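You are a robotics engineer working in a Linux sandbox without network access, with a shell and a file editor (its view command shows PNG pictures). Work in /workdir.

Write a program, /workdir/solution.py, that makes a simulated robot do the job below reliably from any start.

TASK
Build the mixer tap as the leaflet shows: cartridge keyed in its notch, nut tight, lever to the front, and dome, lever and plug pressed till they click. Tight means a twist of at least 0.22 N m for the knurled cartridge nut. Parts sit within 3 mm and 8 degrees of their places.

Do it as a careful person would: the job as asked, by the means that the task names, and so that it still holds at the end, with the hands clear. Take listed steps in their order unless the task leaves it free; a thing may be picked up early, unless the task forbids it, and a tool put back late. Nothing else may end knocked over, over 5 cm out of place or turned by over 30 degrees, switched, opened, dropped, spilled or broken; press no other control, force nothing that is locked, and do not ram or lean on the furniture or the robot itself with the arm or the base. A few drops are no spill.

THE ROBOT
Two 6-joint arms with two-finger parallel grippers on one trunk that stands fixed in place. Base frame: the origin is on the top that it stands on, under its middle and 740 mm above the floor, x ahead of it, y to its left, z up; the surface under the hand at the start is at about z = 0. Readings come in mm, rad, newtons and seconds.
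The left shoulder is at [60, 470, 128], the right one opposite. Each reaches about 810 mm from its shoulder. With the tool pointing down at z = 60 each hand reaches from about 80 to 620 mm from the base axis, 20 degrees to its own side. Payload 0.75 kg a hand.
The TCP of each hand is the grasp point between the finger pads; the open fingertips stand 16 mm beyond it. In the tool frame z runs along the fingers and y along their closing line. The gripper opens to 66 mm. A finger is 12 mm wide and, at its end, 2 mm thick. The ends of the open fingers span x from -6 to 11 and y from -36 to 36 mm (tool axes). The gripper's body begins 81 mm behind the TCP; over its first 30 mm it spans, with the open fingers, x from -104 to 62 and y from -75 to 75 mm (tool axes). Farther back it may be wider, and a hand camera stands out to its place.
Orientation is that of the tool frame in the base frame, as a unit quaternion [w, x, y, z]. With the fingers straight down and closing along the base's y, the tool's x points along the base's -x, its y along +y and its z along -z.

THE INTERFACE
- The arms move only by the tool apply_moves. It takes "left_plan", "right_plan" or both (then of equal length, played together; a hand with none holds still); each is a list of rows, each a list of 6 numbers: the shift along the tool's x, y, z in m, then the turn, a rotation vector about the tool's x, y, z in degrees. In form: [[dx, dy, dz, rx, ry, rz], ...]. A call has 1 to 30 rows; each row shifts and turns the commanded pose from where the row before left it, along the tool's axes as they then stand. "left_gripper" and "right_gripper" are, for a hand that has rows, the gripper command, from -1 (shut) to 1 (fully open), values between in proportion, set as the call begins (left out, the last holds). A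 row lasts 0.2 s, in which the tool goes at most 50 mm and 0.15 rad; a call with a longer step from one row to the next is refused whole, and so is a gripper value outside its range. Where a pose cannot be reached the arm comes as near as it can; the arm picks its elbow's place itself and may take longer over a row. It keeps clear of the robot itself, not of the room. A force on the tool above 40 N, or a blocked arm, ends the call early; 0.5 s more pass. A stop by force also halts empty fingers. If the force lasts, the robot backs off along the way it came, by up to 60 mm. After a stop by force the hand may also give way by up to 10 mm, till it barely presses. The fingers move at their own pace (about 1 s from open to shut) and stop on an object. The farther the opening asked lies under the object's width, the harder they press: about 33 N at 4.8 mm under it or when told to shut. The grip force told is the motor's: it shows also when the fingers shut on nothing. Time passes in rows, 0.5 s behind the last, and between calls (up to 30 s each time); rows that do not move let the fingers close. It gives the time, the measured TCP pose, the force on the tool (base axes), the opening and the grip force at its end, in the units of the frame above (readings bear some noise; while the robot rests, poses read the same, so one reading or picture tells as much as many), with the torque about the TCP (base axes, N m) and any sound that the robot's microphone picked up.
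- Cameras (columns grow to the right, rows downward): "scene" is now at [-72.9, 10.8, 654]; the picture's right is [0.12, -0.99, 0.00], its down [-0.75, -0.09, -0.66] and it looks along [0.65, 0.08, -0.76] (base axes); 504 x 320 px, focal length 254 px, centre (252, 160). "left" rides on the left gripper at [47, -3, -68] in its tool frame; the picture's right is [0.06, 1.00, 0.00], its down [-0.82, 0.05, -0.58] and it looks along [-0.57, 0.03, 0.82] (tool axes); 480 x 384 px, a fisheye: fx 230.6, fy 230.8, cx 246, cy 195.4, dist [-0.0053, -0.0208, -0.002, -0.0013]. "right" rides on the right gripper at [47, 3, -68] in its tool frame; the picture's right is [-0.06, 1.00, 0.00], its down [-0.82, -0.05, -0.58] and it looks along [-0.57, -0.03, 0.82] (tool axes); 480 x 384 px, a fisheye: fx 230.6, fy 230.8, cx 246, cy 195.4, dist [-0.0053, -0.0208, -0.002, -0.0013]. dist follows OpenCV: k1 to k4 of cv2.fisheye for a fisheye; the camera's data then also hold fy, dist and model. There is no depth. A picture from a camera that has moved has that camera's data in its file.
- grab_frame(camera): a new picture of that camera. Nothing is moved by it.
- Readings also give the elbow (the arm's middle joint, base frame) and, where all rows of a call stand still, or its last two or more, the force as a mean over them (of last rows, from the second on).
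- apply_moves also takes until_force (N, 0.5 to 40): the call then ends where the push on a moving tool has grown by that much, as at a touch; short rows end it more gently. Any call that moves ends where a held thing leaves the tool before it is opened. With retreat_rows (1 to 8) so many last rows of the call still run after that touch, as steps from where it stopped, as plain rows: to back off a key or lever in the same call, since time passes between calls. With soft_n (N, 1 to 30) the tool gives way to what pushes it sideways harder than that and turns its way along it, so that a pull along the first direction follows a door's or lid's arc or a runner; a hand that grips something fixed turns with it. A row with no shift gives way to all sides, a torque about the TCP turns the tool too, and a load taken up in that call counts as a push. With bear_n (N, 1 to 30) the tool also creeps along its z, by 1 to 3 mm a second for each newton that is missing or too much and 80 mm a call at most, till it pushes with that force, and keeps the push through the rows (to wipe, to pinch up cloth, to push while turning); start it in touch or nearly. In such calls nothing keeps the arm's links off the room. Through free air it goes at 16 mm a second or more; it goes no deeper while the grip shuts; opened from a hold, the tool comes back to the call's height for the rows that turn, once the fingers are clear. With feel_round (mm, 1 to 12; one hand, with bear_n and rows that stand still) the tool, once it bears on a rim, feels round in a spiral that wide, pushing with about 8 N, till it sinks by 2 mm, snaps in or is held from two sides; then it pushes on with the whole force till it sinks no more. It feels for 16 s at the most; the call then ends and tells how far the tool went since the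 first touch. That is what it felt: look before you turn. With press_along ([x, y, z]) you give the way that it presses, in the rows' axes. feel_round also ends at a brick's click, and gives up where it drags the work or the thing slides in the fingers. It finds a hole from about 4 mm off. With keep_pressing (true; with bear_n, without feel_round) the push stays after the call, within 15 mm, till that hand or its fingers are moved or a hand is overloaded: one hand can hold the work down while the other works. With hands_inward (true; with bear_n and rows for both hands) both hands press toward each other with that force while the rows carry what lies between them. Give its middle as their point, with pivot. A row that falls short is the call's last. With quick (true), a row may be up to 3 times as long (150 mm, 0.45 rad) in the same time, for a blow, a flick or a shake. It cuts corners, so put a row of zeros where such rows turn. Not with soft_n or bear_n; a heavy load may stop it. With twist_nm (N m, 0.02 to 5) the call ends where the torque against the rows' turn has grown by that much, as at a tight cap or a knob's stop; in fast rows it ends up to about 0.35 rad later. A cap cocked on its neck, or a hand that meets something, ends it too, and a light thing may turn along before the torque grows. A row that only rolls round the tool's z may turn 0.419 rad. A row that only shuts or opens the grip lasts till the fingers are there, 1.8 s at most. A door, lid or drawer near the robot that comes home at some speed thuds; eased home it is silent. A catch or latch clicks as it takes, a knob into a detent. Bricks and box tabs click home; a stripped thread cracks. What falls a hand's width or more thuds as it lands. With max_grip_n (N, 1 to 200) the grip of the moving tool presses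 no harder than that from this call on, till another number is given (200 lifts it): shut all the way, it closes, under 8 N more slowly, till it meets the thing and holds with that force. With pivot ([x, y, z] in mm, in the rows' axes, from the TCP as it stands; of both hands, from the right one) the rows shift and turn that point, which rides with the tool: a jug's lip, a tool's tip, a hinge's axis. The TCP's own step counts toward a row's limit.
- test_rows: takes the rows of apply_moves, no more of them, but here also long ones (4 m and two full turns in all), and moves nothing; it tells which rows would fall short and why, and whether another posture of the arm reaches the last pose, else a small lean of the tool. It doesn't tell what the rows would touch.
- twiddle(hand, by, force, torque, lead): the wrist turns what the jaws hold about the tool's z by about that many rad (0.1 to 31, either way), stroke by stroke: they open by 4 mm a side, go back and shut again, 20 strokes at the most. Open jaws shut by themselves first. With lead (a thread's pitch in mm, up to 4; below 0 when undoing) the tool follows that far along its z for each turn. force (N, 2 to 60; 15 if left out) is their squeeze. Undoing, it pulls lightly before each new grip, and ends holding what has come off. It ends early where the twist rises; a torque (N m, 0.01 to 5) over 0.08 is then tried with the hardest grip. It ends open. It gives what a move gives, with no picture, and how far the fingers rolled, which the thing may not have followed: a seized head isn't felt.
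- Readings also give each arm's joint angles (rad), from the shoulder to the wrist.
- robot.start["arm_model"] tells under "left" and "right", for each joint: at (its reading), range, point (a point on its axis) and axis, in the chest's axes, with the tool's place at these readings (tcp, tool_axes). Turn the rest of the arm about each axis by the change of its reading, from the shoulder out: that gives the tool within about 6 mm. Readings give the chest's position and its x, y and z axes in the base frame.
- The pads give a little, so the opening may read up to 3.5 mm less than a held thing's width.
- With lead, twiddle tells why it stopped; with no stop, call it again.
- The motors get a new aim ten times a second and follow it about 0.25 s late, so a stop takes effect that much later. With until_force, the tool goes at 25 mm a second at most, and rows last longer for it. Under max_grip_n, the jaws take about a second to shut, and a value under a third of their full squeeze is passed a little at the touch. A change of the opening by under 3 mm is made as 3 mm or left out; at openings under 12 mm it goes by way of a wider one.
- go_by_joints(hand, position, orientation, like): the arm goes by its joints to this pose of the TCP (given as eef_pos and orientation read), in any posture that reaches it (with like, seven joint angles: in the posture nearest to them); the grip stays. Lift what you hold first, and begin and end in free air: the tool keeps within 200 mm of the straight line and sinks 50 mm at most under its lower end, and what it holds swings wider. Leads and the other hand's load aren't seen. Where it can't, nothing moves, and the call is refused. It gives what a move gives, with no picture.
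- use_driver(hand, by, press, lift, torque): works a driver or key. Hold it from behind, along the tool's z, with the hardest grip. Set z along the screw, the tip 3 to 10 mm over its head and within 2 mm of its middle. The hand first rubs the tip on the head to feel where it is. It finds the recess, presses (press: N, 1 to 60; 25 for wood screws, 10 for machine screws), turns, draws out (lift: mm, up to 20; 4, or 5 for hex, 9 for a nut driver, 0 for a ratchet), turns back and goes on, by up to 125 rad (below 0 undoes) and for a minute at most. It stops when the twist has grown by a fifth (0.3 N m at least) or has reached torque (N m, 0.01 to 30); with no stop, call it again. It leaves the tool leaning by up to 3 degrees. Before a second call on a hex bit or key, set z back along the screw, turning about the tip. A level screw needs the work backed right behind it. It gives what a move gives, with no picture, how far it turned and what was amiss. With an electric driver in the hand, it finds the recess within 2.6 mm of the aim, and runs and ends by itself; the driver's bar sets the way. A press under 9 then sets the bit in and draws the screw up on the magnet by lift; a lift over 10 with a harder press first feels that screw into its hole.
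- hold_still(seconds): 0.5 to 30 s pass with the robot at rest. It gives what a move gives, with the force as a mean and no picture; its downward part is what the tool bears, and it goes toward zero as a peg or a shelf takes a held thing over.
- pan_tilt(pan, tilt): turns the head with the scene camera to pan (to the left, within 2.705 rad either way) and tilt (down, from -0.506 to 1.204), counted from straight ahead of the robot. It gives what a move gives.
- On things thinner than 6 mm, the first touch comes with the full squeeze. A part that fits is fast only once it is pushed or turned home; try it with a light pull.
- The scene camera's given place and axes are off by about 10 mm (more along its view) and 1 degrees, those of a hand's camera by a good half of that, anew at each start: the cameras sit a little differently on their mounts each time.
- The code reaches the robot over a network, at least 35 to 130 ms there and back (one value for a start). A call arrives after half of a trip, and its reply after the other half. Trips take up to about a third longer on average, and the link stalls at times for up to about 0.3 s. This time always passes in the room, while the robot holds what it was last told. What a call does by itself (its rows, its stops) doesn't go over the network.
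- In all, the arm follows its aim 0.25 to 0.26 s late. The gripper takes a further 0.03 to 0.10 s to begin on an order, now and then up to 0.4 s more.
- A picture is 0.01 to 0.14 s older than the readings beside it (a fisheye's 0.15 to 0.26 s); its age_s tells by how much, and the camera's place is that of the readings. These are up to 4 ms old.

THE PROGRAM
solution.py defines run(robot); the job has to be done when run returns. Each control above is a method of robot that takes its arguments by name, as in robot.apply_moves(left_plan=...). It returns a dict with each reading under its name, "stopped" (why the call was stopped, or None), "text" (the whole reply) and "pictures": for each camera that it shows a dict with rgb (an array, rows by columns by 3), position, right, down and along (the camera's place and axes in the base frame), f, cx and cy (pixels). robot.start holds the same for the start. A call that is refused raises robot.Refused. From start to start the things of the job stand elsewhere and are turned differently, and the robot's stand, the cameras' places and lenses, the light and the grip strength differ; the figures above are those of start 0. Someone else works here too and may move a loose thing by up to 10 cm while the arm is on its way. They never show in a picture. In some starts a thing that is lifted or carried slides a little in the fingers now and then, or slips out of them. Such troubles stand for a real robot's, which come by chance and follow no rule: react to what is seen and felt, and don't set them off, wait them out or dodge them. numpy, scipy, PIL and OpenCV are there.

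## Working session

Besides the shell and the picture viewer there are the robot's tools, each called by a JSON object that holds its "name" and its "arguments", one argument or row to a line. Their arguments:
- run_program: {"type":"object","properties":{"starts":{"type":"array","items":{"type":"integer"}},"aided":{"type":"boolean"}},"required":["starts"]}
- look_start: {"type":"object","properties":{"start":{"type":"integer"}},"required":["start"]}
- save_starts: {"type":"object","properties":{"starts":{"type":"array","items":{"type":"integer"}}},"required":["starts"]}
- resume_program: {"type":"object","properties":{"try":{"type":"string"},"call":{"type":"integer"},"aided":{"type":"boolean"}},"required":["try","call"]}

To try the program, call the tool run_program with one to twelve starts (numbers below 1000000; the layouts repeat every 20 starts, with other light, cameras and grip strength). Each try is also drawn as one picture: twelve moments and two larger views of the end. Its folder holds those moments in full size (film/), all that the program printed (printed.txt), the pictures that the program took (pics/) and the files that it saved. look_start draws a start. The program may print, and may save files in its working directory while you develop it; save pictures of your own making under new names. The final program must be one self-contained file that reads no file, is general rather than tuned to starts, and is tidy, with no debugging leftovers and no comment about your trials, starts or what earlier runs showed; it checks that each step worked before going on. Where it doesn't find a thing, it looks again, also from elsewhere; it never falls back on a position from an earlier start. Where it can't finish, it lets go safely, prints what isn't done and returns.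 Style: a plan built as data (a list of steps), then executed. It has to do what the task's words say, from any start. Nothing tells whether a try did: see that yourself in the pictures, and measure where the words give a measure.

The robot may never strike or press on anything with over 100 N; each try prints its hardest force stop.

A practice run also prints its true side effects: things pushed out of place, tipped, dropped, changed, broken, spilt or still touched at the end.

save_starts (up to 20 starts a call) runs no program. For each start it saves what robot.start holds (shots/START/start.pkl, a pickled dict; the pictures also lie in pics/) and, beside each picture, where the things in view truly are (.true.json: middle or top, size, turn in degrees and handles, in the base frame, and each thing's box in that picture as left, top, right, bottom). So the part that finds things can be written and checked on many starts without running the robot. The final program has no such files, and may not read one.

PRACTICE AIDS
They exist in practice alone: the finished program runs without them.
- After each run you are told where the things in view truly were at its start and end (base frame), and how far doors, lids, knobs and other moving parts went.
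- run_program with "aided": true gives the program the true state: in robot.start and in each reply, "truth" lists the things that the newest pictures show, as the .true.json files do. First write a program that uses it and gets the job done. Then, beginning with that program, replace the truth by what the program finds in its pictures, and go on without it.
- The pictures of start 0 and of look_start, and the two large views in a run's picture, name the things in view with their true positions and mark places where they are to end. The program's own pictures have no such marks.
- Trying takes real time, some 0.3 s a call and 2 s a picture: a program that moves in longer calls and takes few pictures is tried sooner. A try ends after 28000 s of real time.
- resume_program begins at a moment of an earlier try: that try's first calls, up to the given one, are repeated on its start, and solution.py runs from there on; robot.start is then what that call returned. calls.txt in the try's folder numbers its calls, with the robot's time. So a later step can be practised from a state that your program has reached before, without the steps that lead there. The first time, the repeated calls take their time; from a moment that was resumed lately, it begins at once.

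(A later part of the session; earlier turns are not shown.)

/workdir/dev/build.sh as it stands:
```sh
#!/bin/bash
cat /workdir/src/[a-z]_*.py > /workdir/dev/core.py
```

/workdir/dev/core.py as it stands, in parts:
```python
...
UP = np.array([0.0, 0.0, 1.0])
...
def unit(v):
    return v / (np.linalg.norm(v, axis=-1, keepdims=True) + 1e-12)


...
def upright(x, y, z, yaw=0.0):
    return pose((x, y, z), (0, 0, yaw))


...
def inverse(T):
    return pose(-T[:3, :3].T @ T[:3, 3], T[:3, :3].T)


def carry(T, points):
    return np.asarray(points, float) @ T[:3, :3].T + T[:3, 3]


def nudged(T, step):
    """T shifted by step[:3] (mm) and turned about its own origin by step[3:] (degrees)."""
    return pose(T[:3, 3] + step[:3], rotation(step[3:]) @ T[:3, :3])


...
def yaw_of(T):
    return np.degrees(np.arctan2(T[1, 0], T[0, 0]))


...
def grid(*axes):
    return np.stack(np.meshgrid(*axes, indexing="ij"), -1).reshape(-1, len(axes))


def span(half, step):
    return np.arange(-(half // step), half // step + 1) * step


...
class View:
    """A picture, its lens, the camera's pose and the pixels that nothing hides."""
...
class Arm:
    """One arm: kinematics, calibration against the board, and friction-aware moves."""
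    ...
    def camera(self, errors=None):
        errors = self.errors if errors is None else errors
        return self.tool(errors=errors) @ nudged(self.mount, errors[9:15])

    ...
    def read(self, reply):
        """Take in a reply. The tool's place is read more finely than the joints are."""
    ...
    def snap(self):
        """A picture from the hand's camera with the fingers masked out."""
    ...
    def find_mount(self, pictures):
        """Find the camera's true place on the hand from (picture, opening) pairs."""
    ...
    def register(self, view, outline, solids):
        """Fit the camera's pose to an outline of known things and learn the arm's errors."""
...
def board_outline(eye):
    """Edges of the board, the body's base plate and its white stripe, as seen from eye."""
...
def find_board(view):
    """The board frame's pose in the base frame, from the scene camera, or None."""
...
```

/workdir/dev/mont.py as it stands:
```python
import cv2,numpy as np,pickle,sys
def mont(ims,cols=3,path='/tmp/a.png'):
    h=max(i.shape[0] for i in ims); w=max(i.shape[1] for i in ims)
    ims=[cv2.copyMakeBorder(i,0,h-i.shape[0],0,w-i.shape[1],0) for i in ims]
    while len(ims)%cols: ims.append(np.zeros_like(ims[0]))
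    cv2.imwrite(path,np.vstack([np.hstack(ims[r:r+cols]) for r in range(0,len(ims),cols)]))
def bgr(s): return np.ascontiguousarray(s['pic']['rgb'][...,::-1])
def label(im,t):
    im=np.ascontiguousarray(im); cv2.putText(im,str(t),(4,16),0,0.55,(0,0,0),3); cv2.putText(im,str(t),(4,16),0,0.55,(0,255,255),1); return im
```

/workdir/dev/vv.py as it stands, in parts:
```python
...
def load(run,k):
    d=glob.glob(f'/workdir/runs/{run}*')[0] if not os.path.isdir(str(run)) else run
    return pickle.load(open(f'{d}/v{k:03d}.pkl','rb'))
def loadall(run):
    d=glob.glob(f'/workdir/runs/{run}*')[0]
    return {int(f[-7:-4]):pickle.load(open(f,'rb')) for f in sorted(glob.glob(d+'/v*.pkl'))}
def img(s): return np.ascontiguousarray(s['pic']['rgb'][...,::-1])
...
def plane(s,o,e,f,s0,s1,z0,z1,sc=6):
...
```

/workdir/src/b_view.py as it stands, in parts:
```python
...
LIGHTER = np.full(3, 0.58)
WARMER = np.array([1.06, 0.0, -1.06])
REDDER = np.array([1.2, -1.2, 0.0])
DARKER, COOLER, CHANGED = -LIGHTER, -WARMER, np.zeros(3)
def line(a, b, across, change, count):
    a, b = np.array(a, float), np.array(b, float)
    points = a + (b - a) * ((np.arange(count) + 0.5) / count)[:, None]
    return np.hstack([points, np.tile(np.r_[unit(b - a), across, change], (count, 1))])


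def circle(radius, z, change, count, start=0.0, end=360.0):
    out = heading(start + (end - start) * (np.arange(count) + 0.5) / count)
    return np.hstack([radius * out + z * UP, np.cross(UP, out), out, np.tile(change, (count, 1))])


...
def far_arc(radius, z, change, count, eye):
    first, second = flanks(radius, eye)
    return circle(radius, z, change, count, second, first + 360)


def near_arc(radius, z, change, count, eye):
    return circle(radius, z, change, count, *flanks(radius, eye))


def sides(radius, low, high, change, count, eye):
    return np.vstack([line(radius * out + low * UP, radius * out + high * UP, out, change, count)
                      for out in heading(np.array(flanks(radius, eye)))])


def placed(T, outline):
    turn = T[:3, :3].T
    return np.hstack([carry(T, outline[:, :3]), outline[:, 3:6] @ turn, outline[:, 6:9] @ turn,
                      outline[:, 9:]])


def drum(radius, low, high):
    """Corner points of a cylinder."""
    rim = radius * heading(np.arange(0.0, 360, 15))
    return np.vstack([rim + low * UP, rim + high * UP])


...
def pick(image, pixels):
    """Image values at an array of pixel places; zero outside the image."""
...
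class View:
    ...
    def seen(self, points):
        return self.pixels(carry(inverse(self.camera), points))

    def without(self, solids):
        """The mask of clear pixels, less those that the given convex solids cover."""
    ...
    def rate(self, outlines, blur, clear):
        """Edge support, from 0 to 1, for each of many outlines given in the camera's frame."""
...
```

{"name": "run_program", "arguments": {
  "starts": [0],
  "aided": true
}}

```text
start 0: the program ran to its end; ended at 34 s after 21 calls; force stops 0; side effects: none; picture: runs/009_start0/film.png
truly, at the start (base frame, mm): black base ring middle [245.0, 145.0, 26.0], turned -90.0 degrees; white slide ring middle [245.0, 240.0, 23.0], turned -90.0 degrees; white slide ring middle [330.0, 200.0, 23.0], turned -90.0 degrees; swivel spout middle [420.0, 187.0, 60.0], turned 90.0 degrees; blue tap cartridge middle [244.0, -116.0, 47.0], turned -55.0 degrees; knurled cartridge nut middle [245.0, -210.0, 22.0], turned -90.0 degrees; chrome dome middle [330.0, -125.0, 35.0], turned -90.0 degrees; tap lever middle [420.0, -93.0, 37.0], turned 0.0 degrees; red lever plug middle [341.0, -234.0, 19.0], turned -95.0 degrees; tap body middle [275.0, 10.0, 68.0], turned -90.0 degrees; tap parts board middle [330.0, 10.0, 28.0], turned -90.0 degrees; mixer tap leaflet middle [619.0, -17.0, 133.0], turned -78.0 degrees; folded blue t-shirt middle [391.0, -447.0, 29.0], turned -89.0 degrees; blue work t-shirt middle [378.0, 479.0, 54.0], its own corners (two of the hem, then the upper outer ends) [[467.0, 449.0, 2.0], [418.0, 468.0, 1.0], [481.0, 540.0, 16.0], [451.0, 522.0, 5.0]], the middle of its top edge [349.0, 484.0, 98.0], 10% lying open; folded blue t-shirt middle [397.0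, -443.0, 9.0], turned -91.0 degrees
truly, at the end (base frame, mm): black base ring middle [245.0, 145.0, 26.0], turned -90.0 degrees; white slide ring middle [245.0, 240.0, 23.0], turned -90.0 degrees; white slide ring middle [330.0, 200.0, 23.0], turned -90.0 degrees; swivel spout middle [420.0, 187.0, 60.0], turned 90.0 degrees; blue tap cartridge middle [244.0, -116.0, 47.0], turned -55.0 degrees; knurled cartridge nut middle [245.0, -210.0, 22.0], turned -90.0 degrees; chrome dome middle [330.0, -125.0, 35.0], turned -90.0 degrees; tap lever middle [420.0, -93.0, 37.0], turned 0.0 degrees; red lever plug middle [341.0, -234.0, 19.0], turned -95.0 degrees; tap body middle [275.0, 10.0, 68.0], turned -90.0 degrees; tap parts board middle [330.0, 10.0, 28.0], turned -90.0 degrees; blue work t-shirt middle [378.0, 479.0, 54.0], its own corners (two of the hem, then the upper outer ends) [[467.0, 449.0, 2.0], [418.0, 468.0, 1.0], [481.0, 540.0, 16.0], [451.0, 522.0, 5.0]], the middle of its top edge [349.0, 484.0, 98.0], 10% lying open; mixer tap leaflet middle [619.0, -17.0, 133.0], turned -78.0 degrees
```

```bash
cd /workdir/dev; cat ../runs/009_start0/log.txt | cut -c1-300; python3 - <<'E'
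from vv import *
S=loadall('009')
ims=[]
for k,e in((5,0),(6,1),(7,1),(8,1)):
    T=S[k]['other'];ims.append(plane(S[k],T[:3,3],T[:3,e],-T[:3,2],-120,120,-30,200,3))
mont(ims,2)
E
```

```text
[3 4s] transit [-20. 200. 240.] [ 1.51 -2.9  -2.45  0.25  0.16 -0.2 ]
[5 6s] transit [ -20. -200.  240.] [ 1.96  0.14 -1.95 -0.17  0.28 -0.07]
[7 8s] transit [-20. 110. 200.] [0.62 1.79 0.74 0.04 0.11 0.13]
[8 12s] transit [-20. -80. 250.] [-2.4   1.76  0.98  0.24  0.26  0.22]
[10 16s] transit [-20. 110. 200.] [ 0.86 -1.37  2.04 -0.47 -0.26  0.05]
[12 22s] transit [-20. 110. 200.] [-1.41  1.48 -2.97  0.48  0.21  0.16]
[16 24s] gbj [-0.51 -0.22  0.21 -0.16  0.18 -0.07] [ -1.34 -13.66  -1.75   0.69  -1.5   -2.83]
[17 28s] transit [-20. 150. 220.] [-0.68  0.92  8.94 -1.1  -0.62 -0.15]
[18 28s] gbj [-0.12  0.14  0.11 -0.02 -0.   -0.  ] [  3.   -33.91   2.24  -3.43  -2.07  -6.13]
[19 31s] transit [-20. 180. 220.] [ 1.94 -1.21 -1.43 -0.11  0.09  0.16]
[20 32s] gbj [-0.06  0.03 -0.01 -0.04  0.08  0.05] [ -5.29 -28.02   0.76   3.96  -7.76  -7.6 ]
[21 34s] transit [-20. 210. 220.] [ 0.37 -1.5   0.38  0.03 -0.05  0.15]
```

View /tmp/a.png

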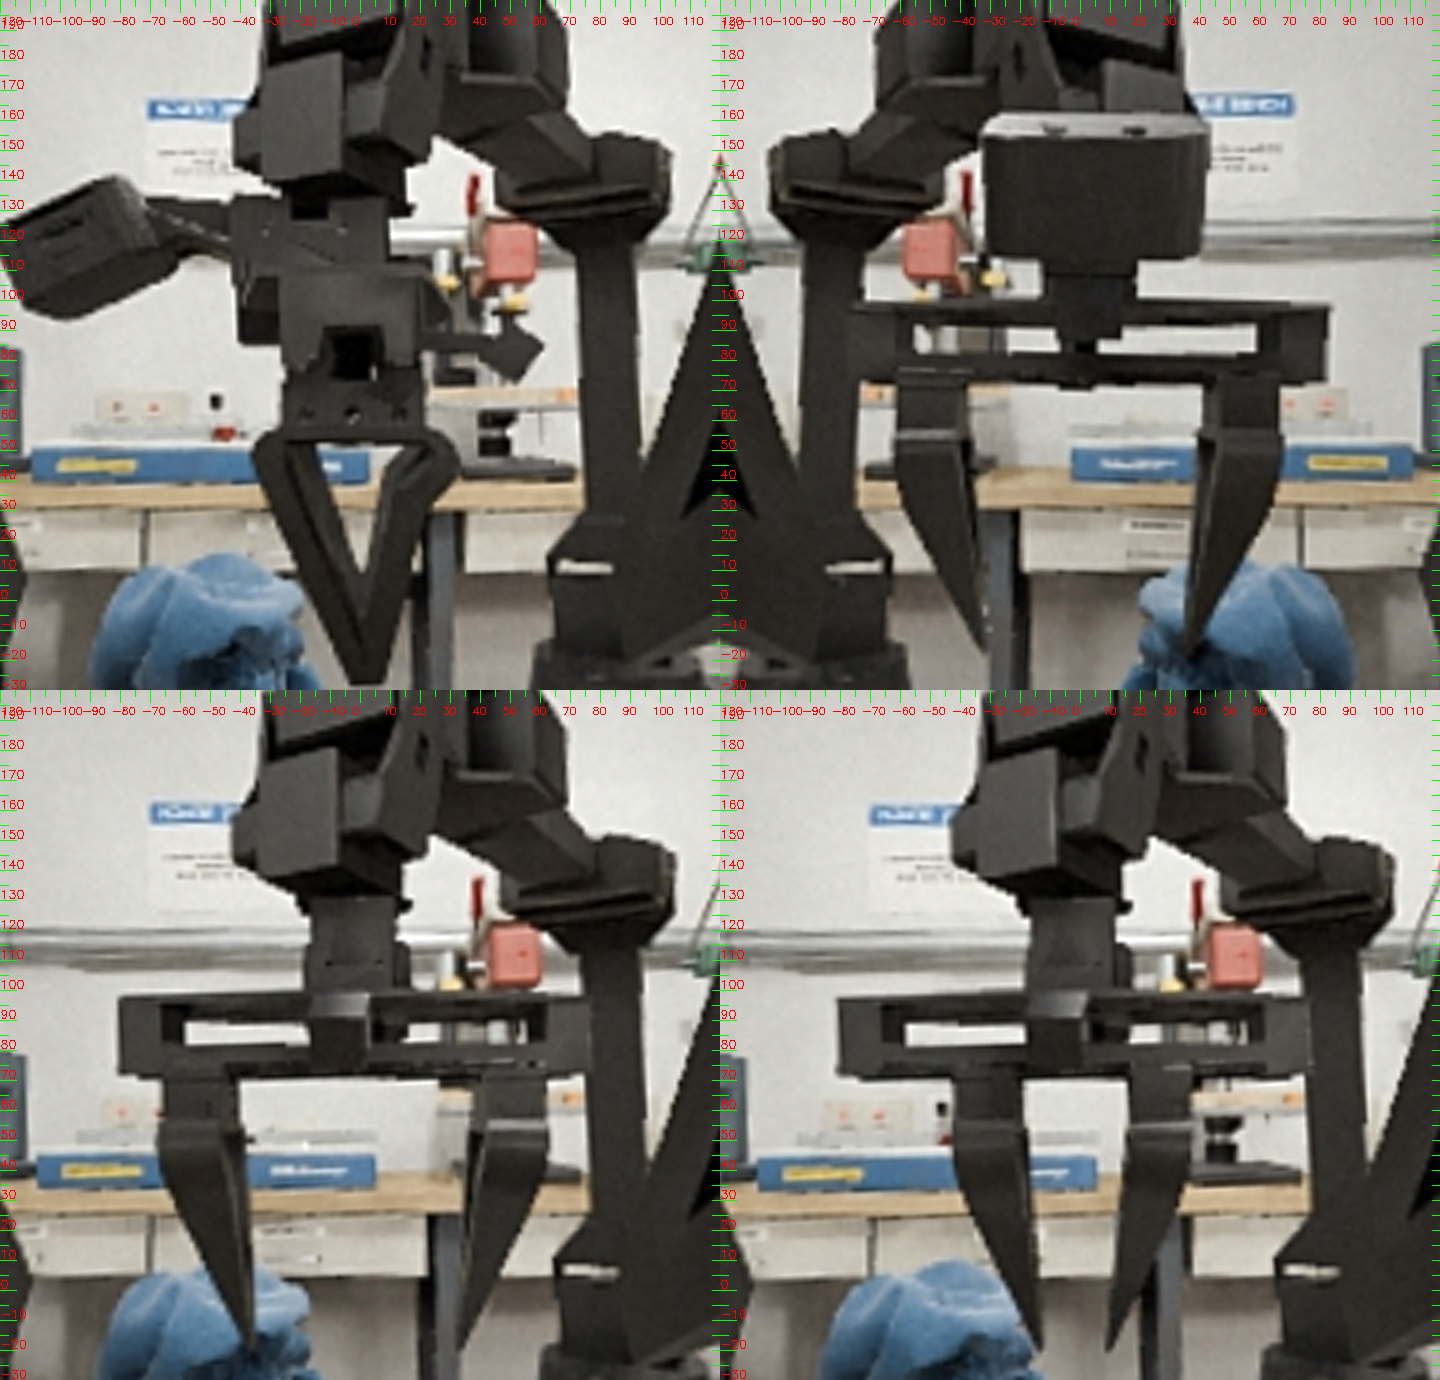

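```bash
cd /workdir; python3 - <<'E'
import re
p='src/b_view.py';s=open(p).read()
s=s.replace('''def placed(T, outline):''','''def rod(a, b, radius, change, count, eye):
    """The two long edges of a round bar from a to b."""
    a, b = np.array(a, float), np.array(b, float)
    across = unit(np.cross(b - a, eye - a))
    return np.vstack([line(a + radius * out, b + radius * out, out, change, count) for out in (across, -across)])


def placed(T, outline):''')
open(p,'w').write(s)
E
cat > src/e_kinds.py <<'E'


# A part's frame has its origin under the middle of its hub, z up, and x towards its key,
# tube or handle.

def black_ring_outline(eye):
    return np.vstack([far_arc(28.4, 12, LIGHTER, 26, eye), near_arc(28.4, 0, LIGHTER, 22, eye),
                      sides(28.4, 1, 11, LIGHTER, 3, eye), near_arc(21.9, 12, DARKER, 18, eye),
                      far_arc(21.9, 12, LIGHTER, 12, eye), near_arc(28.4, 12, DARKER, 10, eye)])


def white_ring_outline(eye):
    return np.vstack([far_arc(28.7, 6, BESIDE_WHITE, 26, eye), near_arc(28.7, 0, BESIDE_WHITE, 22, eye),
                      near_arc(21.4, 6, -BESIDE_WHITE, 18, eye), far_arc(21.4, 6, -BESIDE_WHITE, 18, eye)])


def spout_outline(eye):
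    nozzle = eye - [158.4, 0, 0]
    nozzle = np.vstack([sides(11.7, 60, 88, CHANGED, 5, nozzle), far_arc(11, 91, CHANGED, 8, nozzle)])
    return np.vstack([circle(28.6, 55, WARMER, 40), circle(21.4, 55, PLAINER, 36),
                      near_arc(28.6, 0, CHANGED, 14, eye), sides(28.6, 4, 51, CHANGED, 6, eye),
                      rod([36, 0, 31.4], [140, 0, 71.2], 10.2, CHANGED, 18, eye),
                      placed(upright(158.4, 0, 0), nozzle)])


def cartridge_outline(eye):
    edges = [near_arc(17, 0, WARMER, 14, eye), sides(17, 2, 35, WARMER, 8, eye), circle(12, 37, COOLER, 0),
             near_arc(12, 37, COOLER, 14, eye), sides(12, 39, 54, BESIDE_WHITE, 4, eye),
             far_arc(12, 55, BESIDE_WHITE, 14, eye), sides(5, 57, 68, COOLER, 3, eye),
             near_arc(5, 55, COOLER, 6, eye)]
    for way in (1, -1):
        x = 17 if way * eye[1] > 3.5 else 21
        if eye[0] > 17 or way * eye[1] > 0 and eye[0] > -0.3 * abs(eye[1]):
            edges.append(line([x, way * 3.5, 9], [x, way * 3.5, 35], [0, way, 0], DARKER, 7))
        edges.append(line([17, way * 3.5, 36], [21, way * 3.5, 36], [0, way, 0], DARKER, 2))
    return np.vstack(edges)


def nut_outline(eye):
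    return np.vstack([circle(12.2, 19, LIGHTER, 30), far_arc(24, 19, COOLER, 24, eye),
                      near_arc(24, 19, CHANGED, 16, eye), near_arc(24, 0, COOLER, 18, eye),
                      sides(24, 2, 17, COOLER, 3, eye)])


def dome_outline(eye):
    return np.vstack([circle(13.3, 46.5, LIGHTER, 30), far_arc(26.2, 42.4, WARMER, 22, eye),
                      near_arc(26.2, 42.4, CHANGED, 16, eye), near_arc(29.1, 36.1, WARMER, 22, eye),
                      near_arc(29, 0, CHANGED, 12, eye)])


def lever_outline(eye):
    return np.vstack([circle(20.9, 26, WARMER, 40, 25, 335), circle(7.1, 26, LIGHTER, 16),
                      near_arc(21, 0, CHANGED, 10, eye), line([95, -6, 38.4], [95, 6, 38.4], [1, 0, 0], WARMER, 4)]
                     + [line([24, way * 7.9, 22.5], [93, way * 7.9, 38.4], [0, way, 0], WARMER, 16) for way in (1, -1)])


def plug_outline(eye):
    return np.vstack([far_arc(8.9, 12.8, -REDDER, 14, eye), near_arc(8.9, 6.3, -REDDER, 12, eye),
                      sides(8.9, 6.5, 12.5, -REDDER, 3, eye), near_arc(8.9, 12.8, DARKER, 8, eye)])


# marks: circles (radius, height, change) that show from any side; solids: upright cylinders
# (x, radius, bottom, top) that the part fills.
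Kind = namedtuple("Kind", "outline marks solids")
KINDS = {
    "black ring": Kind(black_ring_outline, [(28.4, 6, LIGHTER), (20, 8, DARKER)], [(0, 29, 0, 12)]),
    "white ring": Kind(white_ring_outline, [(28.7, 4, BESIDE_WHITE), (21.4, 6, -BESIDE_WHITE)], [(0, 29, 0, 6)]),
    "spout": Kind(spout_outline, [(28.6, 55, WARMER), (21.4, 55, PLAINER)],
                  [(0, 29, 0, 55), (158, 12, 58, 91)] + [(x, 12, 0.38 * x + 5, 0.38 * x + 31) for x in range(38, 150, 14)]),
    "cartridge": Kind(cartridge_outline, [(17, 30, WARMER), (12, 46, DARKER)],
                      [(0, 17, 0, 37), (0, 12, 37, 55), (0, 5, 55, 69), (17, 4, 8, 36)]),
    "nut": Kind(nut_outline, [(24, 16, COOLER), (12.2, 19, LIGHTER)], [(0, 24, 0, 19)]),
    "dome": Kind(dome_outline, [(27, 41, WARMER), (13.3, 46.5, LIGHTER)], [(0, 29, 0, 46)]),
    "lever": Kind(lever_outline, [(20.9, 26, WARMER), (7.1, 26, LIGHTER)],
                  [(0, 21, 0, 26)] + [(x, 9, 0.23 * x + 9, 0.23 * x + 19) for x in range(28, 90, 12)]),
    "plug": Kind(plug_outline, [(8.9, 11, -REDDER)], [(0, 9, 0, 14)]),
}
HAS_FRONT = ("spout", "cartridge", "lever")


def refit(view, name, guess, spread, clear, reaches=(4, 3, 2, 2)):
    """Fit a part's outline to a picture. Gives its pose and the fit."""
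    outline, to_camera = KINDS[name].outline(carry(inverse(guess), view.camera[:3, 3])), inverse(view.camera)
    fit = view.fit(lambda step: placed(to_camera @ nudged(guess, step), outline), spread, reaches, clear)
    return nudged(guess, fit.values), fit


def best_yaw(view, name, place, clear):
    """The pose at this place whose key, tube or handle fits the picture best."""
    poses = [upright(*place, yaw) for yaw in range(0, 360, 3)]
    support = [view.rate(placed(inverse(view.camera) @ T, KINDS[name].outline(carry(inverse(T), view.camera[:3, 3]))),
                         1.5, clear) for T in poses]
    return poses[int(np.argmax(support))]


def candidates(view, name, places, clear, count=4):
    """Poses of parts that the picture seems to show at or near some of the places."""
    marks = np.vstack([circle(*mark, 16) for mark in KINDS[name].marks])
    to_camera, found = inverse(view.camera), []
    places = places[pick(clear, view.seen(places + marks[0, 2] * UP)) > 0.5]
    if not len(places):
        return found
    support = view.rate(placed(to_camera, marks) + np.pad(places @ to_camera[:3, :3].T, ((0, 0), (0, 9)))[:, None],
                        2, clear)
    while len(found) < count and support.max() > 0.2:
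        place = places[support.argmax()]
        support[np.linalg.norm(places - place, axis=1) < 15] = 0
        guess = best_yaw(view, name, place, clear) if name in HAS_FRONT else upright(*place)
        for _ in range(2):
            guess, fit = refit(view, name, guess, np.diag([6.0, 6, 5, 1.5, 1.5, 5]) ** 2, clear)
        found.append((guess, fit))
    return found
E
sed -i 's/^DARKER, COOLER, CHANGED = .*/BESIDE_WHITE = np.array([0.2, -0.4, -1.0])\nPLAINER = np.array([-0.4, 0.3, 1.1])\nDARKER, COOLER, CHANGED = -LIGHTER, -WARMER, np.zeros(3)/' src/b_view.py
sed -i 's/ circle(12, 37, COOLER, 0),//' src/e_kinds.py
bash dev/build.sh; cd dev; cat > t1.py <<'E'
from vv import *
import time
S=loadall('007')
TR={'black ring':[(-30,135,20)],'white ring':[(-30,230,20),(55,190,20)],'spout':[(145,104,17)],'cartridge':[(-31,-126,12)],'nut':[(-30,-220,12)],'dome':[(55,-135,12)],'lever':[(145,-65,19)],'plug':[(66,-244,12)]}
places=grid(np.arange(-120.,230,4),span(340,4),[15])
for k in (3,4,21,22,5,23):
    v=S[k]['view'];clear=v.without([drum(22,24,125)])
    for name in KINDS:
        t=time.time();c=candidates(v,name,places,clear)
        print(k,name,f'{time.time()-t:.1f}s',' | '.join(f"{'*' if min(np.linalg.norm(T[:3,3]-p) for p in TR[name])<10 else ''}{T[:3,3].round().astype(int)} {yaw_of(T):.0f} {f.hits:.0f} {f.share:.2f}" for T,f in c))
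E
python3 t1.py
```

```text
3 black ring 0.2s *[-30 136  21] -0 66 0.70 | [  77 -161   17] -0 13 0.34 | [170 151  16] -0 27 0.28 | [-54  97  14] -0 18 0.19
3 white ring 0.1s *[-31 231  19] -0 80 0.95 | *[ 55 190  19] 0 75 0.89 | [  80 -182   17] 0 16 0.44 | [180  90  28] 0 22 0.27
3 spout 1.0s [-38 151  17] -92 41 0.26 | *[146 103  14] 101 70 0.49 | [  50 -114   10] 104 23 0.35 | [-22 -64  18] 108 28 0.23
3 cartridge 1.0s *[ -30 -123   16] -176 40 0.76 | [-37 -35  17] 146 22 0.23 | [-33 -96  14] -91 14 0.18 | *[ -30 -128   12] -156 41 0.85
3 nut 0.1s [  64 -217   14] -0 14 0.26 | [177  92  17] -0 47 0.50 | [127 146  18] -0 23 0.25 | [149 200  13] -0 17 0.18
3 dome 0.1s *[  54 -130   15] 0 33 0.72 | [-31 -93  14] -0 17 0.18 | [-36 -72  15] -0 24 0.23 | [ 52 189   3] -0 36 0.35
3 lever 0.9s [  57 -157   15] 64 20 0.38 | [-28 -93  20] -78 24 0.28 | [ -21 -118   19] 48 13 0.19 | [ -37 -104   18] -177 15 0.23
3 plug 0.1s *[  65 -235   16] 0 18 0.83 | [  62 -226   22] 0 18 0.84 | [ -54 -133   10] 0 11 0.39 | [ -24 -158   15] 0 13 0.34
4 black ring 0.1s *[-26 131  13] 0 39 0.41 | [  70 -163   16] 0 20 0.30 | [136 110  14] 0 29 0.30 | [-50 270   8] 0 17 0.18
4 white ring 0.1s *[-31 231  18] 0 77 0.91 | *[ 55 191  19] 0 77 0.92 | [  63 -188    9] 0 33 0.44 | [  81 -233   15] 0 9 0.31
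4 spout 1.0s *[148 104  15] 95 78 0.57 | [-26 131   8] -92 53 0.36 | [  55 -117    9] 124 35 0.39 | [-17  51  17] 94 26 0.18
4 cartridge 1.1s *[ -29 -124   17] 166 22 0.88 | [-45 -99  12] 75 6 0.15 | [-35  31  16] 133 20 0.21 | [  35 -136   15] -83 7 0.09
4 nut 0.1s [  59 -220   17] -0 12 0.30 | [130 144  15] -0 17 0.18 | [  71 -168   15] -0 16 0.25 | [151 243  19] 0 19 0.24
4 dome 0.1s *[  56 -133   12] -0 72 0.84 | [-16 -99  11] -0 15 0.35 | [  57 -175   17] 0 12 0.24 | [-29 229  -1] -0 38 0.37
4 lever 0.9s [ -24 -118   19] 72 9 0.24 | [  62 -206   14] 112 25 0.35 | [  56 -165   13] 51 19 0.26 | [ -36 -108   16] 159 7 0.20
4 plug 0.1s *[  65 -238   15] 0 18 0.74 | [ -33 -154   19] 0 10 0.73 | [  -5 -136   19] -0 7 0.27 | [  64 -228   22] 0 17 0.72
21 black ring 0.1s *[-30 140  17] 0 54 0.76 | [  6 170  19] 0 21 0.27 | [ 58 183  16] 0 30 0.47 | [ 19 147  17] 0 14 0.24
21 white ring 0.1s [  70 -127   19] -0 28 0.42 | [ 58 202  14] -0 43 0.69 | [ -4 163  17] 0 17 0.24 | [  7 202  16] -0 18 0.34
21 spout 1.0s [ 11 -61   6] 97 32 0.29 | [ 43 134  11] -124 53 0.61 | [-38  87  13] -92 39 0.30 | [227 -92  14] 13 41 0.26
21 cartridge 1.1s *[ -30 -124   12] -144 74 0.77 | [-34  91  22] 180 22 0.26 | [  38 -131   13] -52 18 0.22 | [-30  34  15] 60 5 0.07
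21 nut 0.1s [ -32 -219   24] 1 73 0.77 | [ 53 176  14] -0 32 0.44 | [ 45 178  15] 0 23 0.28 | [-33 153  18] 0 17 0.33
21 dome 0.1s *[  54 -135   13] -0 61 0.66 | [ 34 146  15] 0 32 0.39 | [ 48 105  14] -0 12 0.30 | [-34 103  16] 0 29 0.36
21 lever 0.9s [ -25 -120    8] 42 26 0.26 | [  62 -140   18] 60 26 0.37 | [-26 137  10] -174 17 0.29 | [ 54 134  16] 55 14 0.38
21 plug 0.1s *[  66 -244   12] -0 34 0.85 | [ -25 -122   19] -0 19 0.47 | [ 43 191  17] 0 15 0.38 | [-39 136  17] 0 17 0.45
22 black ring 0.1s *[-30 139  17] -0 15 0.73 | [ 55 184  15] 0 30 0.36 | [ -29 -224   11] 0 34 0.36 | [  62 -150   19] 1 29 0.31
22 white ring 0.1s *[ 56 199  16] -0 54 0.80 | [  59 -135   27] -0 33 0.39 | [  6 194  17] 0 13 0.39 | [ 73 248  14] -0 8 0.49
22 spout 1.1s [ 24 -50   3] 107 19 0.20 | [ 49 135  10] 173 35 0.48 | [64 86 19] -93 34 0.31 | [ -19 -284   11] 90 30 0.19
22 cartridge 1.1s *[ -32 -124   15] -144 73 0.89 | [  44 -125    9] -82 18 0.20 | [  63 -153   12] -165 15 0.16 | [-35 -31  16] -126 13 0.14
22 nut 0.1s *[ -29 -218   20] -0 85 0.91 | [ 61 175  19] 0 22 0.28 | [ -42 -218   19] 0 21 0.22 | [ 45 178  17] -0 24 0.28
22 dome 0.1s *[  57 -135   11] 0 78 0.77 | [ 51 147  16] 0 33 0.41 | [ 48 103  16] -0 16 0.18 | [-16 109  15] -0 7 0.25
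22 lever 1.0s [ -37 -123  -12] 174 36 0.44 | *[146 -65  17] -92 44 0.51 | [ -9 134  14] 3 17 0.32 | [-41  94  15] -90 15 0.30
22 plug 0.1s *[  65 -244   14] 0 28 0.82 | [ -32 -126   15] -0 17 0.42 | [ 46 187  16] 0 14 0.34 | [ -51 -229   12] -0 7 0.18
5 black ring 0.1s [ 52 183  17] 0 18 0.38 | [203 115   4] 0 44 0.47 | [ 69 193  15] -0 11 0.23 | [-32 -81  20] 0 12 0.17
5 white ring 0.1s [  75 -176   12] -0 25 0.30 | [  -2 -291   20] -0 19 0.31 | [  66 -157   25] -0 30 0.36 | [  67 -290   21] 0 25 0.30
5 spout 1.1s *[147 106  16] 104 64 0.54 | [   2 -218   15] 3 51 0.37 | [  32 -219   14] -1 40 0.25 | [ 159 -235   17] 150 45 0.29
5 cartridge 1.1s *[ -30 -126   12] 91 38 0.81 | [  66 -114    6] 122 15 0.19 | [ 41 171  16] -44 15 0.33 | [ -33 -113   14] 8 14 0.26
5 nut 0.1s [186 113  17] -0 38 0.41 | [  58 -226   16] -0 16 0.17 | [ -16 -182   15] 0 13 0.21 | [196 104  15] -0 20 0.21
5 dome 0.1s *[  55 -137   11] 0 76 0.79 | [  -5 -234   18] 0 15 0.19 | [-32 -83  16] 0 16 0.22 | [  56 -243   13] 0 23 0.23
5 lever 1.0s [  64 -156   16] 153 21 0.21 | [219  97  14] -152 20 0.20 | [-25 -97  14] -74 13 0.15 | [ -22 -107   14] -162 10 0.17
5 plug 0.1s *[  64 -239   15] 0 34 0.84 | [ -17 -198   18] 0 10 0.34 | [  62 -231   20] 0 33 0.83 | [ 53 180  17] 0 10 0.39
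23 black ring 0.1s [ 49 174  20] 0 39 0.42 | [138  95  15] -0 32 0.34 | [146 -69  10] -0 29 0.30 | [-21 -93  13] 2 49 0.61
23 white ring 0.1s *[ 57 196  16] -0 67 0.79 | [  68 -144   24] 0 39 0.46 | [205 209  19] 0 19 0.22 | [ 90 319  10] -0 16 0.19
23 spout 1.1s *[149 107  13] 91 90 0.58 | [ 10 -41  10] 105 24 0.22 | [221 -80  16] -57 29 0.24 | [ 43 139  12] 64 43 0.27
23 cartridge 1.2s [163  73  14] 179 14 0.14 | [166  57  10] -131 8 0.10 | [141 146   7] -86 15 0.16 | [  61 -153   14] 169 24 0.29
23 nut 0.1s [183 143  15] -0 42 0.45 | [195 138  17] -0 24 0.26 | [176 156  14] 0 18 0.20 | [145  59  14] 0 19 0.21
23 dome 0.1s *[  56 -136   12] -0 86 0.85 | [ 44 160   9] -0 45 0.44 | [160 155  13] 0 22 0.22 | [225 -68  17] 0 21 0.23
23 lever 1.0s *[152 -67  13] -91 54 0.53 | [  49 -142   16] -58 13 0.18 | [-11 134  15] 93 14 0.22 | [179 174  19] 113 20 0.19
23 plug 0.1s [ 43 192  17] 0 15 0.37 | [-34  71  16] -0 6 0.14 | [ 61 182  15] 0 13 0.33 | [-21 135  15] 0 14 0.76
```

```bash
cd /workdir/dev; cat > prep.py <<'E'
# registered start views of all saved starts, with true part poses
from vv import *
import json
class R: pass
OUT=[]
for i in range(20):
    r=R();r.start=pickle.load(open(f'../shots/{i}/start.pkl','rb'))
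    B=find_board(View(r.start['pictures']['scene']))
    th=json.load(open(f'../shots/{i}/pics/000_scene.true.json'))['things']
    for h in('left','right'):
        a=Arm(r,h);a.from_base=inverse(B);a.find_mount([(r.start['pictures'][h],66)])
        r.grab_frame=lambda camera:r.start
        v=a.snap();ok=a.register(v,board_outline(v.camera[:3,3]),[drum(22,24,125)])
        OUT.append(dict(view=v,pic=r.start['pictures'][h],truth=th,start=i,side=h))
pickle.dump(OUT,open('starts.pkl','wb'))
E
python3 prep.py; python3 - <<'E'
from vv import *
O=pickle.load(open('starts.pkl','rb'))
ims=[]
def stat(v,P):
    u=v.seen(P);ok=pick(v.clear,u)>0.99;c=pick(v.rgb,u)[ok]
    if len(c)==0: return '-'
    c=np.median(c,0);return f'{c.mean():3.0f} {np.log(c[0]/c[2]):5.2f} {np.log(c[1]/np.sqrt(c[0]*c[2])):5.2f}'
for s in O:
    v=s['view']
    print(s['start'],s['side'][0],'wood',stat(v,grid(np.arange(-70.,180,5),span(280,5),[12])),'| table',stat(v,grid(np.arange(-130.,-85,5),span(280,5),[0])),'| back',stat(v,grid(np.arange(200.,230,5),span(280,5),[0])),'| stripe',stat(v,grid([-51.5],span(45,3),[24])),'| plate',stat(v,grid([-35,35],span(45,3),[24])))
    ims.append(label(cv2.resize(img(s)[::-1,::-1],(320,256),interpolation=cv2.INTER_AREA),f"{s['start']}{s['side'][0]}"))
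mont(ims[:36],6)
E
```

```text
0 l wood 155  0.28  0.03 | table 146  0.02  0.01 | back 142  0.06  0.01 | stripe 212  0.03  0.01 | plate 100 -0.12  0.02
0 r wood 178  0.27  0.03 | table 204  0.02  0.01 | back 181  0.02  0.01 | stripe 242  0.03  0.01 | plate 135 -0.10  0.02
1 l wood 152  0.26  0.02 | table 122 -0.05 -0.02 | back 147 -0.03 -0.00 | stripe - | plate 103 -0.21  0.00
1 r wood 156  0.13  0.03 | table 170 -0.13  0.01 | back 155 -0.12  0.00 | stripe 221 -0.09  0.01 | plate 121 -0.28  0.00
2 l wood 135  0.36  0.03 | table 156  0.03 -0.00 | back 156  0.04 -0.00 | stripe 199  0.03  0.01 | plate  78  0.21  0.12
2 r wood 140  0.35  0.05 | table 152  0.07  0.02 | back 151  0.07  0.02 | stripe 201  0.07  0.02 | plate  86 -0.02  0.03
3 l wood 159  0.26 -0.01 | table 110  0.05 -0.02 | back 181  0.06 -0.02 | stripe 213  0.05 -0.01 | plate 119 -0.03 -0.01
3 r wood 166  0.28 -0.01 | table 187  0.08 -0.01 | back 166  0.08 -0.02 | stripe 218  0.08 -0.01 | plate 142  0.01 -0.02
4 l wood 158  0.45  0.03 | table 191  0.11 -0.01 | back 160  0.16 -0.01 | stripe 226  0.12 -0.01 | plate  94  0.03  0.01
4 r wood 153  0.39  0.05 | table 171  0.07  0.01 | back 143  0.11  0.01 | stripe 218  0.06  0.01 | plate 109  0.04  0.03
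5 l wood 157  0.19  0.03 | table 119 -0.03  0.01 | back 172 -0.02  0.01 | stripe 213 -0.01  0.01 | plate 105 -0.24  0.03
5 r wood 168  0.13  0.03 | table 180 -0.08  0.01 | back 172 -0.08  0.02 | stripe 214 -0.07  0.02 | plate 138 -0.19  0.02
6 l wood 151  0.33  0.04 | table 113  0.09  0.01 | back 162  0.10  0.02 | stripe 205  0.08  0.01 | plate 100 -0.08  0.04
6 r wood 164  0.27  0.03 | table 176  0.04  0.01 | back 165  0.05  0.01 | stripe 212  0.03  0.01 | plate 130 -0.03  0.02
7 l wood 133  0.29  0.03 | table 161 -0.01 -0.00 | back 129  0.02 -0.01 | stripe 198  0.01  0.00 | plate  86 -0.21  0.00
7 r wood 131  0.30 -0.01 | table - | back 139  0.07 -0.01 | stripe 200  0.06 -0.01 | plate 100 -0.13 -0.01
8 l wood 135  0.21  0.04 | table 161 -0.08  0.00 | back 132 -0.06  0.01 | stripe 206 -0.06  0.01 | plate  83 -0.32  0.02
8 r wood 135  0.29  0.03 | table 154  0.01  0.00 | back 146  0.01 -0.00 | stripe 189  0.03  0.00 | plate 100 -0.13  0.01
9 l wood 129  0.32  0.04 | table 120 -0.00  0.01 | back 127  0.01  0.01 | stripe 196  0.04  0.01 | plate  84 -0.18  0.02
9 r wood 153  0.30  0.04 | table 177  0.01  0.01 | back  93  0.02  0.03 | stripe 219  0.03  0.01 | plate 109 -0.16  0.02
10 l wood 162  0.40  0.06 | table 190  0.04  0.00 | back 175  0.08  0.01 | stripe 229  0.05  0.01 | plate  90 -0.09  0.03
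10 r wood 145  0.41  0.05 | table 164  0.09  0.01 | back 145  0.09  0.01 | stripe 203  0.07  0.01 | plate  99  0.05 -0.00
11 l wood 151  0.24  0.03 | table 131 -0.01  0.01 | back 155  0.01  0.01 | stripe 201  0.01  0.01 | plate 101 -0.17  0.02
11 r wood 179  0.24  0.03 | table 201  0.03  0.01 | back 175  0.04  0.01 | stripe 245  0.03  0.01 | plate 143 -0.07  0.02
12 l wood 137  0.22  0.02 | table 157 -0.04 -0.01 | back 132 -0.04 -0.01 | stripe 189 -0.01 -0.00 | plate  92 -0.25 -0.00
12 r wood 142  0.24  0.01 | table 157  0.01 -0.01 | back 122  0.03 -0.02 | stripe 192  0.03 -0.00 | plate 108 -0.16 -0.01
13 l wood 167  0.28  0.04 | table 134 -0.00  0.01 | back 185  0.04  0.01 | stripe 226  0.05  0.01 | plate 112 -0.19  0.03
13 r wood 140  0.21  0.02 | table 145 -0.01  0.01 | back 150 -0.02  0.01 | stripe 189  0.01  0.01 | plate 112 -0.16  0.02
14 l wood 144  0.28  0.03 | table 181 -0.04 -0.01 | back 146 -0.01 -0.00 | stripe 164  0.21  0.03 | plate  85 -0.25  0.02
14 r wood 138  0.21  0.03 | table - | back 140 -0.07 -0.01 | stripe - | plate  93 -0.29  0.01
15 l wood 139  0.34  0.03 | table 162  0.02 -0.00 | back 153  0.03 -0.00 | stripe 201  0.04  0.00 | plate  86 -0.17  0.01
15 r wood 165  0.22  0.03 | table 189 -0.03  0.01 | back 191 -0.04  0.01 | stripe 229 -0.02  0.01 | plate 113 -0.23  0.03
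16 l wood 145  0.31  0.03 | table - | back 154  0.02 -0.00 | stripe - | plate  85 -0.17  0.03
16 r wood 161  0.30  0.02 | table 175  0.01 -0.00 | back 168 -0.00 -0.01 | stripe 221  0.03  0.00 | plate 105 -0.12 -0.00
17 l wood 145  0.25  0.02 | table 169  0.02 -0.01 | back 130  0.05 -0.01 | stripe 201  0.03 -0.00 | plate  99 -0.20  0.01
17 r wood 166  0.41 -0.04 | table 187  0.20 -0.04 | back 170  0.20 -0.04 | stripe 219  0.20 -0.03 | plate 134  0.10 -0.05
18 l wood 136  0.23  0.03 | table 157 -0.10 -0.01 | back 143 -0.08 -0.01 | stripe 199 -0.04  0.00 | plate  77 -0.35 -0.00
18 r wood 137  0.25  0.02 | table 136 -0.07 -0.02 | back 133 -0.06 -0.02 | stripe 203 -0.01 -0.00 | plate  94 -0.26 -0.01
19 l wood 184  0.43  0.05 | table - | back 187  0.13  0.01 | stripe 253  0.01  0.00 | plate 122 -0.06  0.03
19 r wood 148  0.31  0.04 | table 169  0.04  0.01 | back 156  0.04  0.01 | stripe 203  0.03  0.01 | plate 108 -0.05  0.01
```

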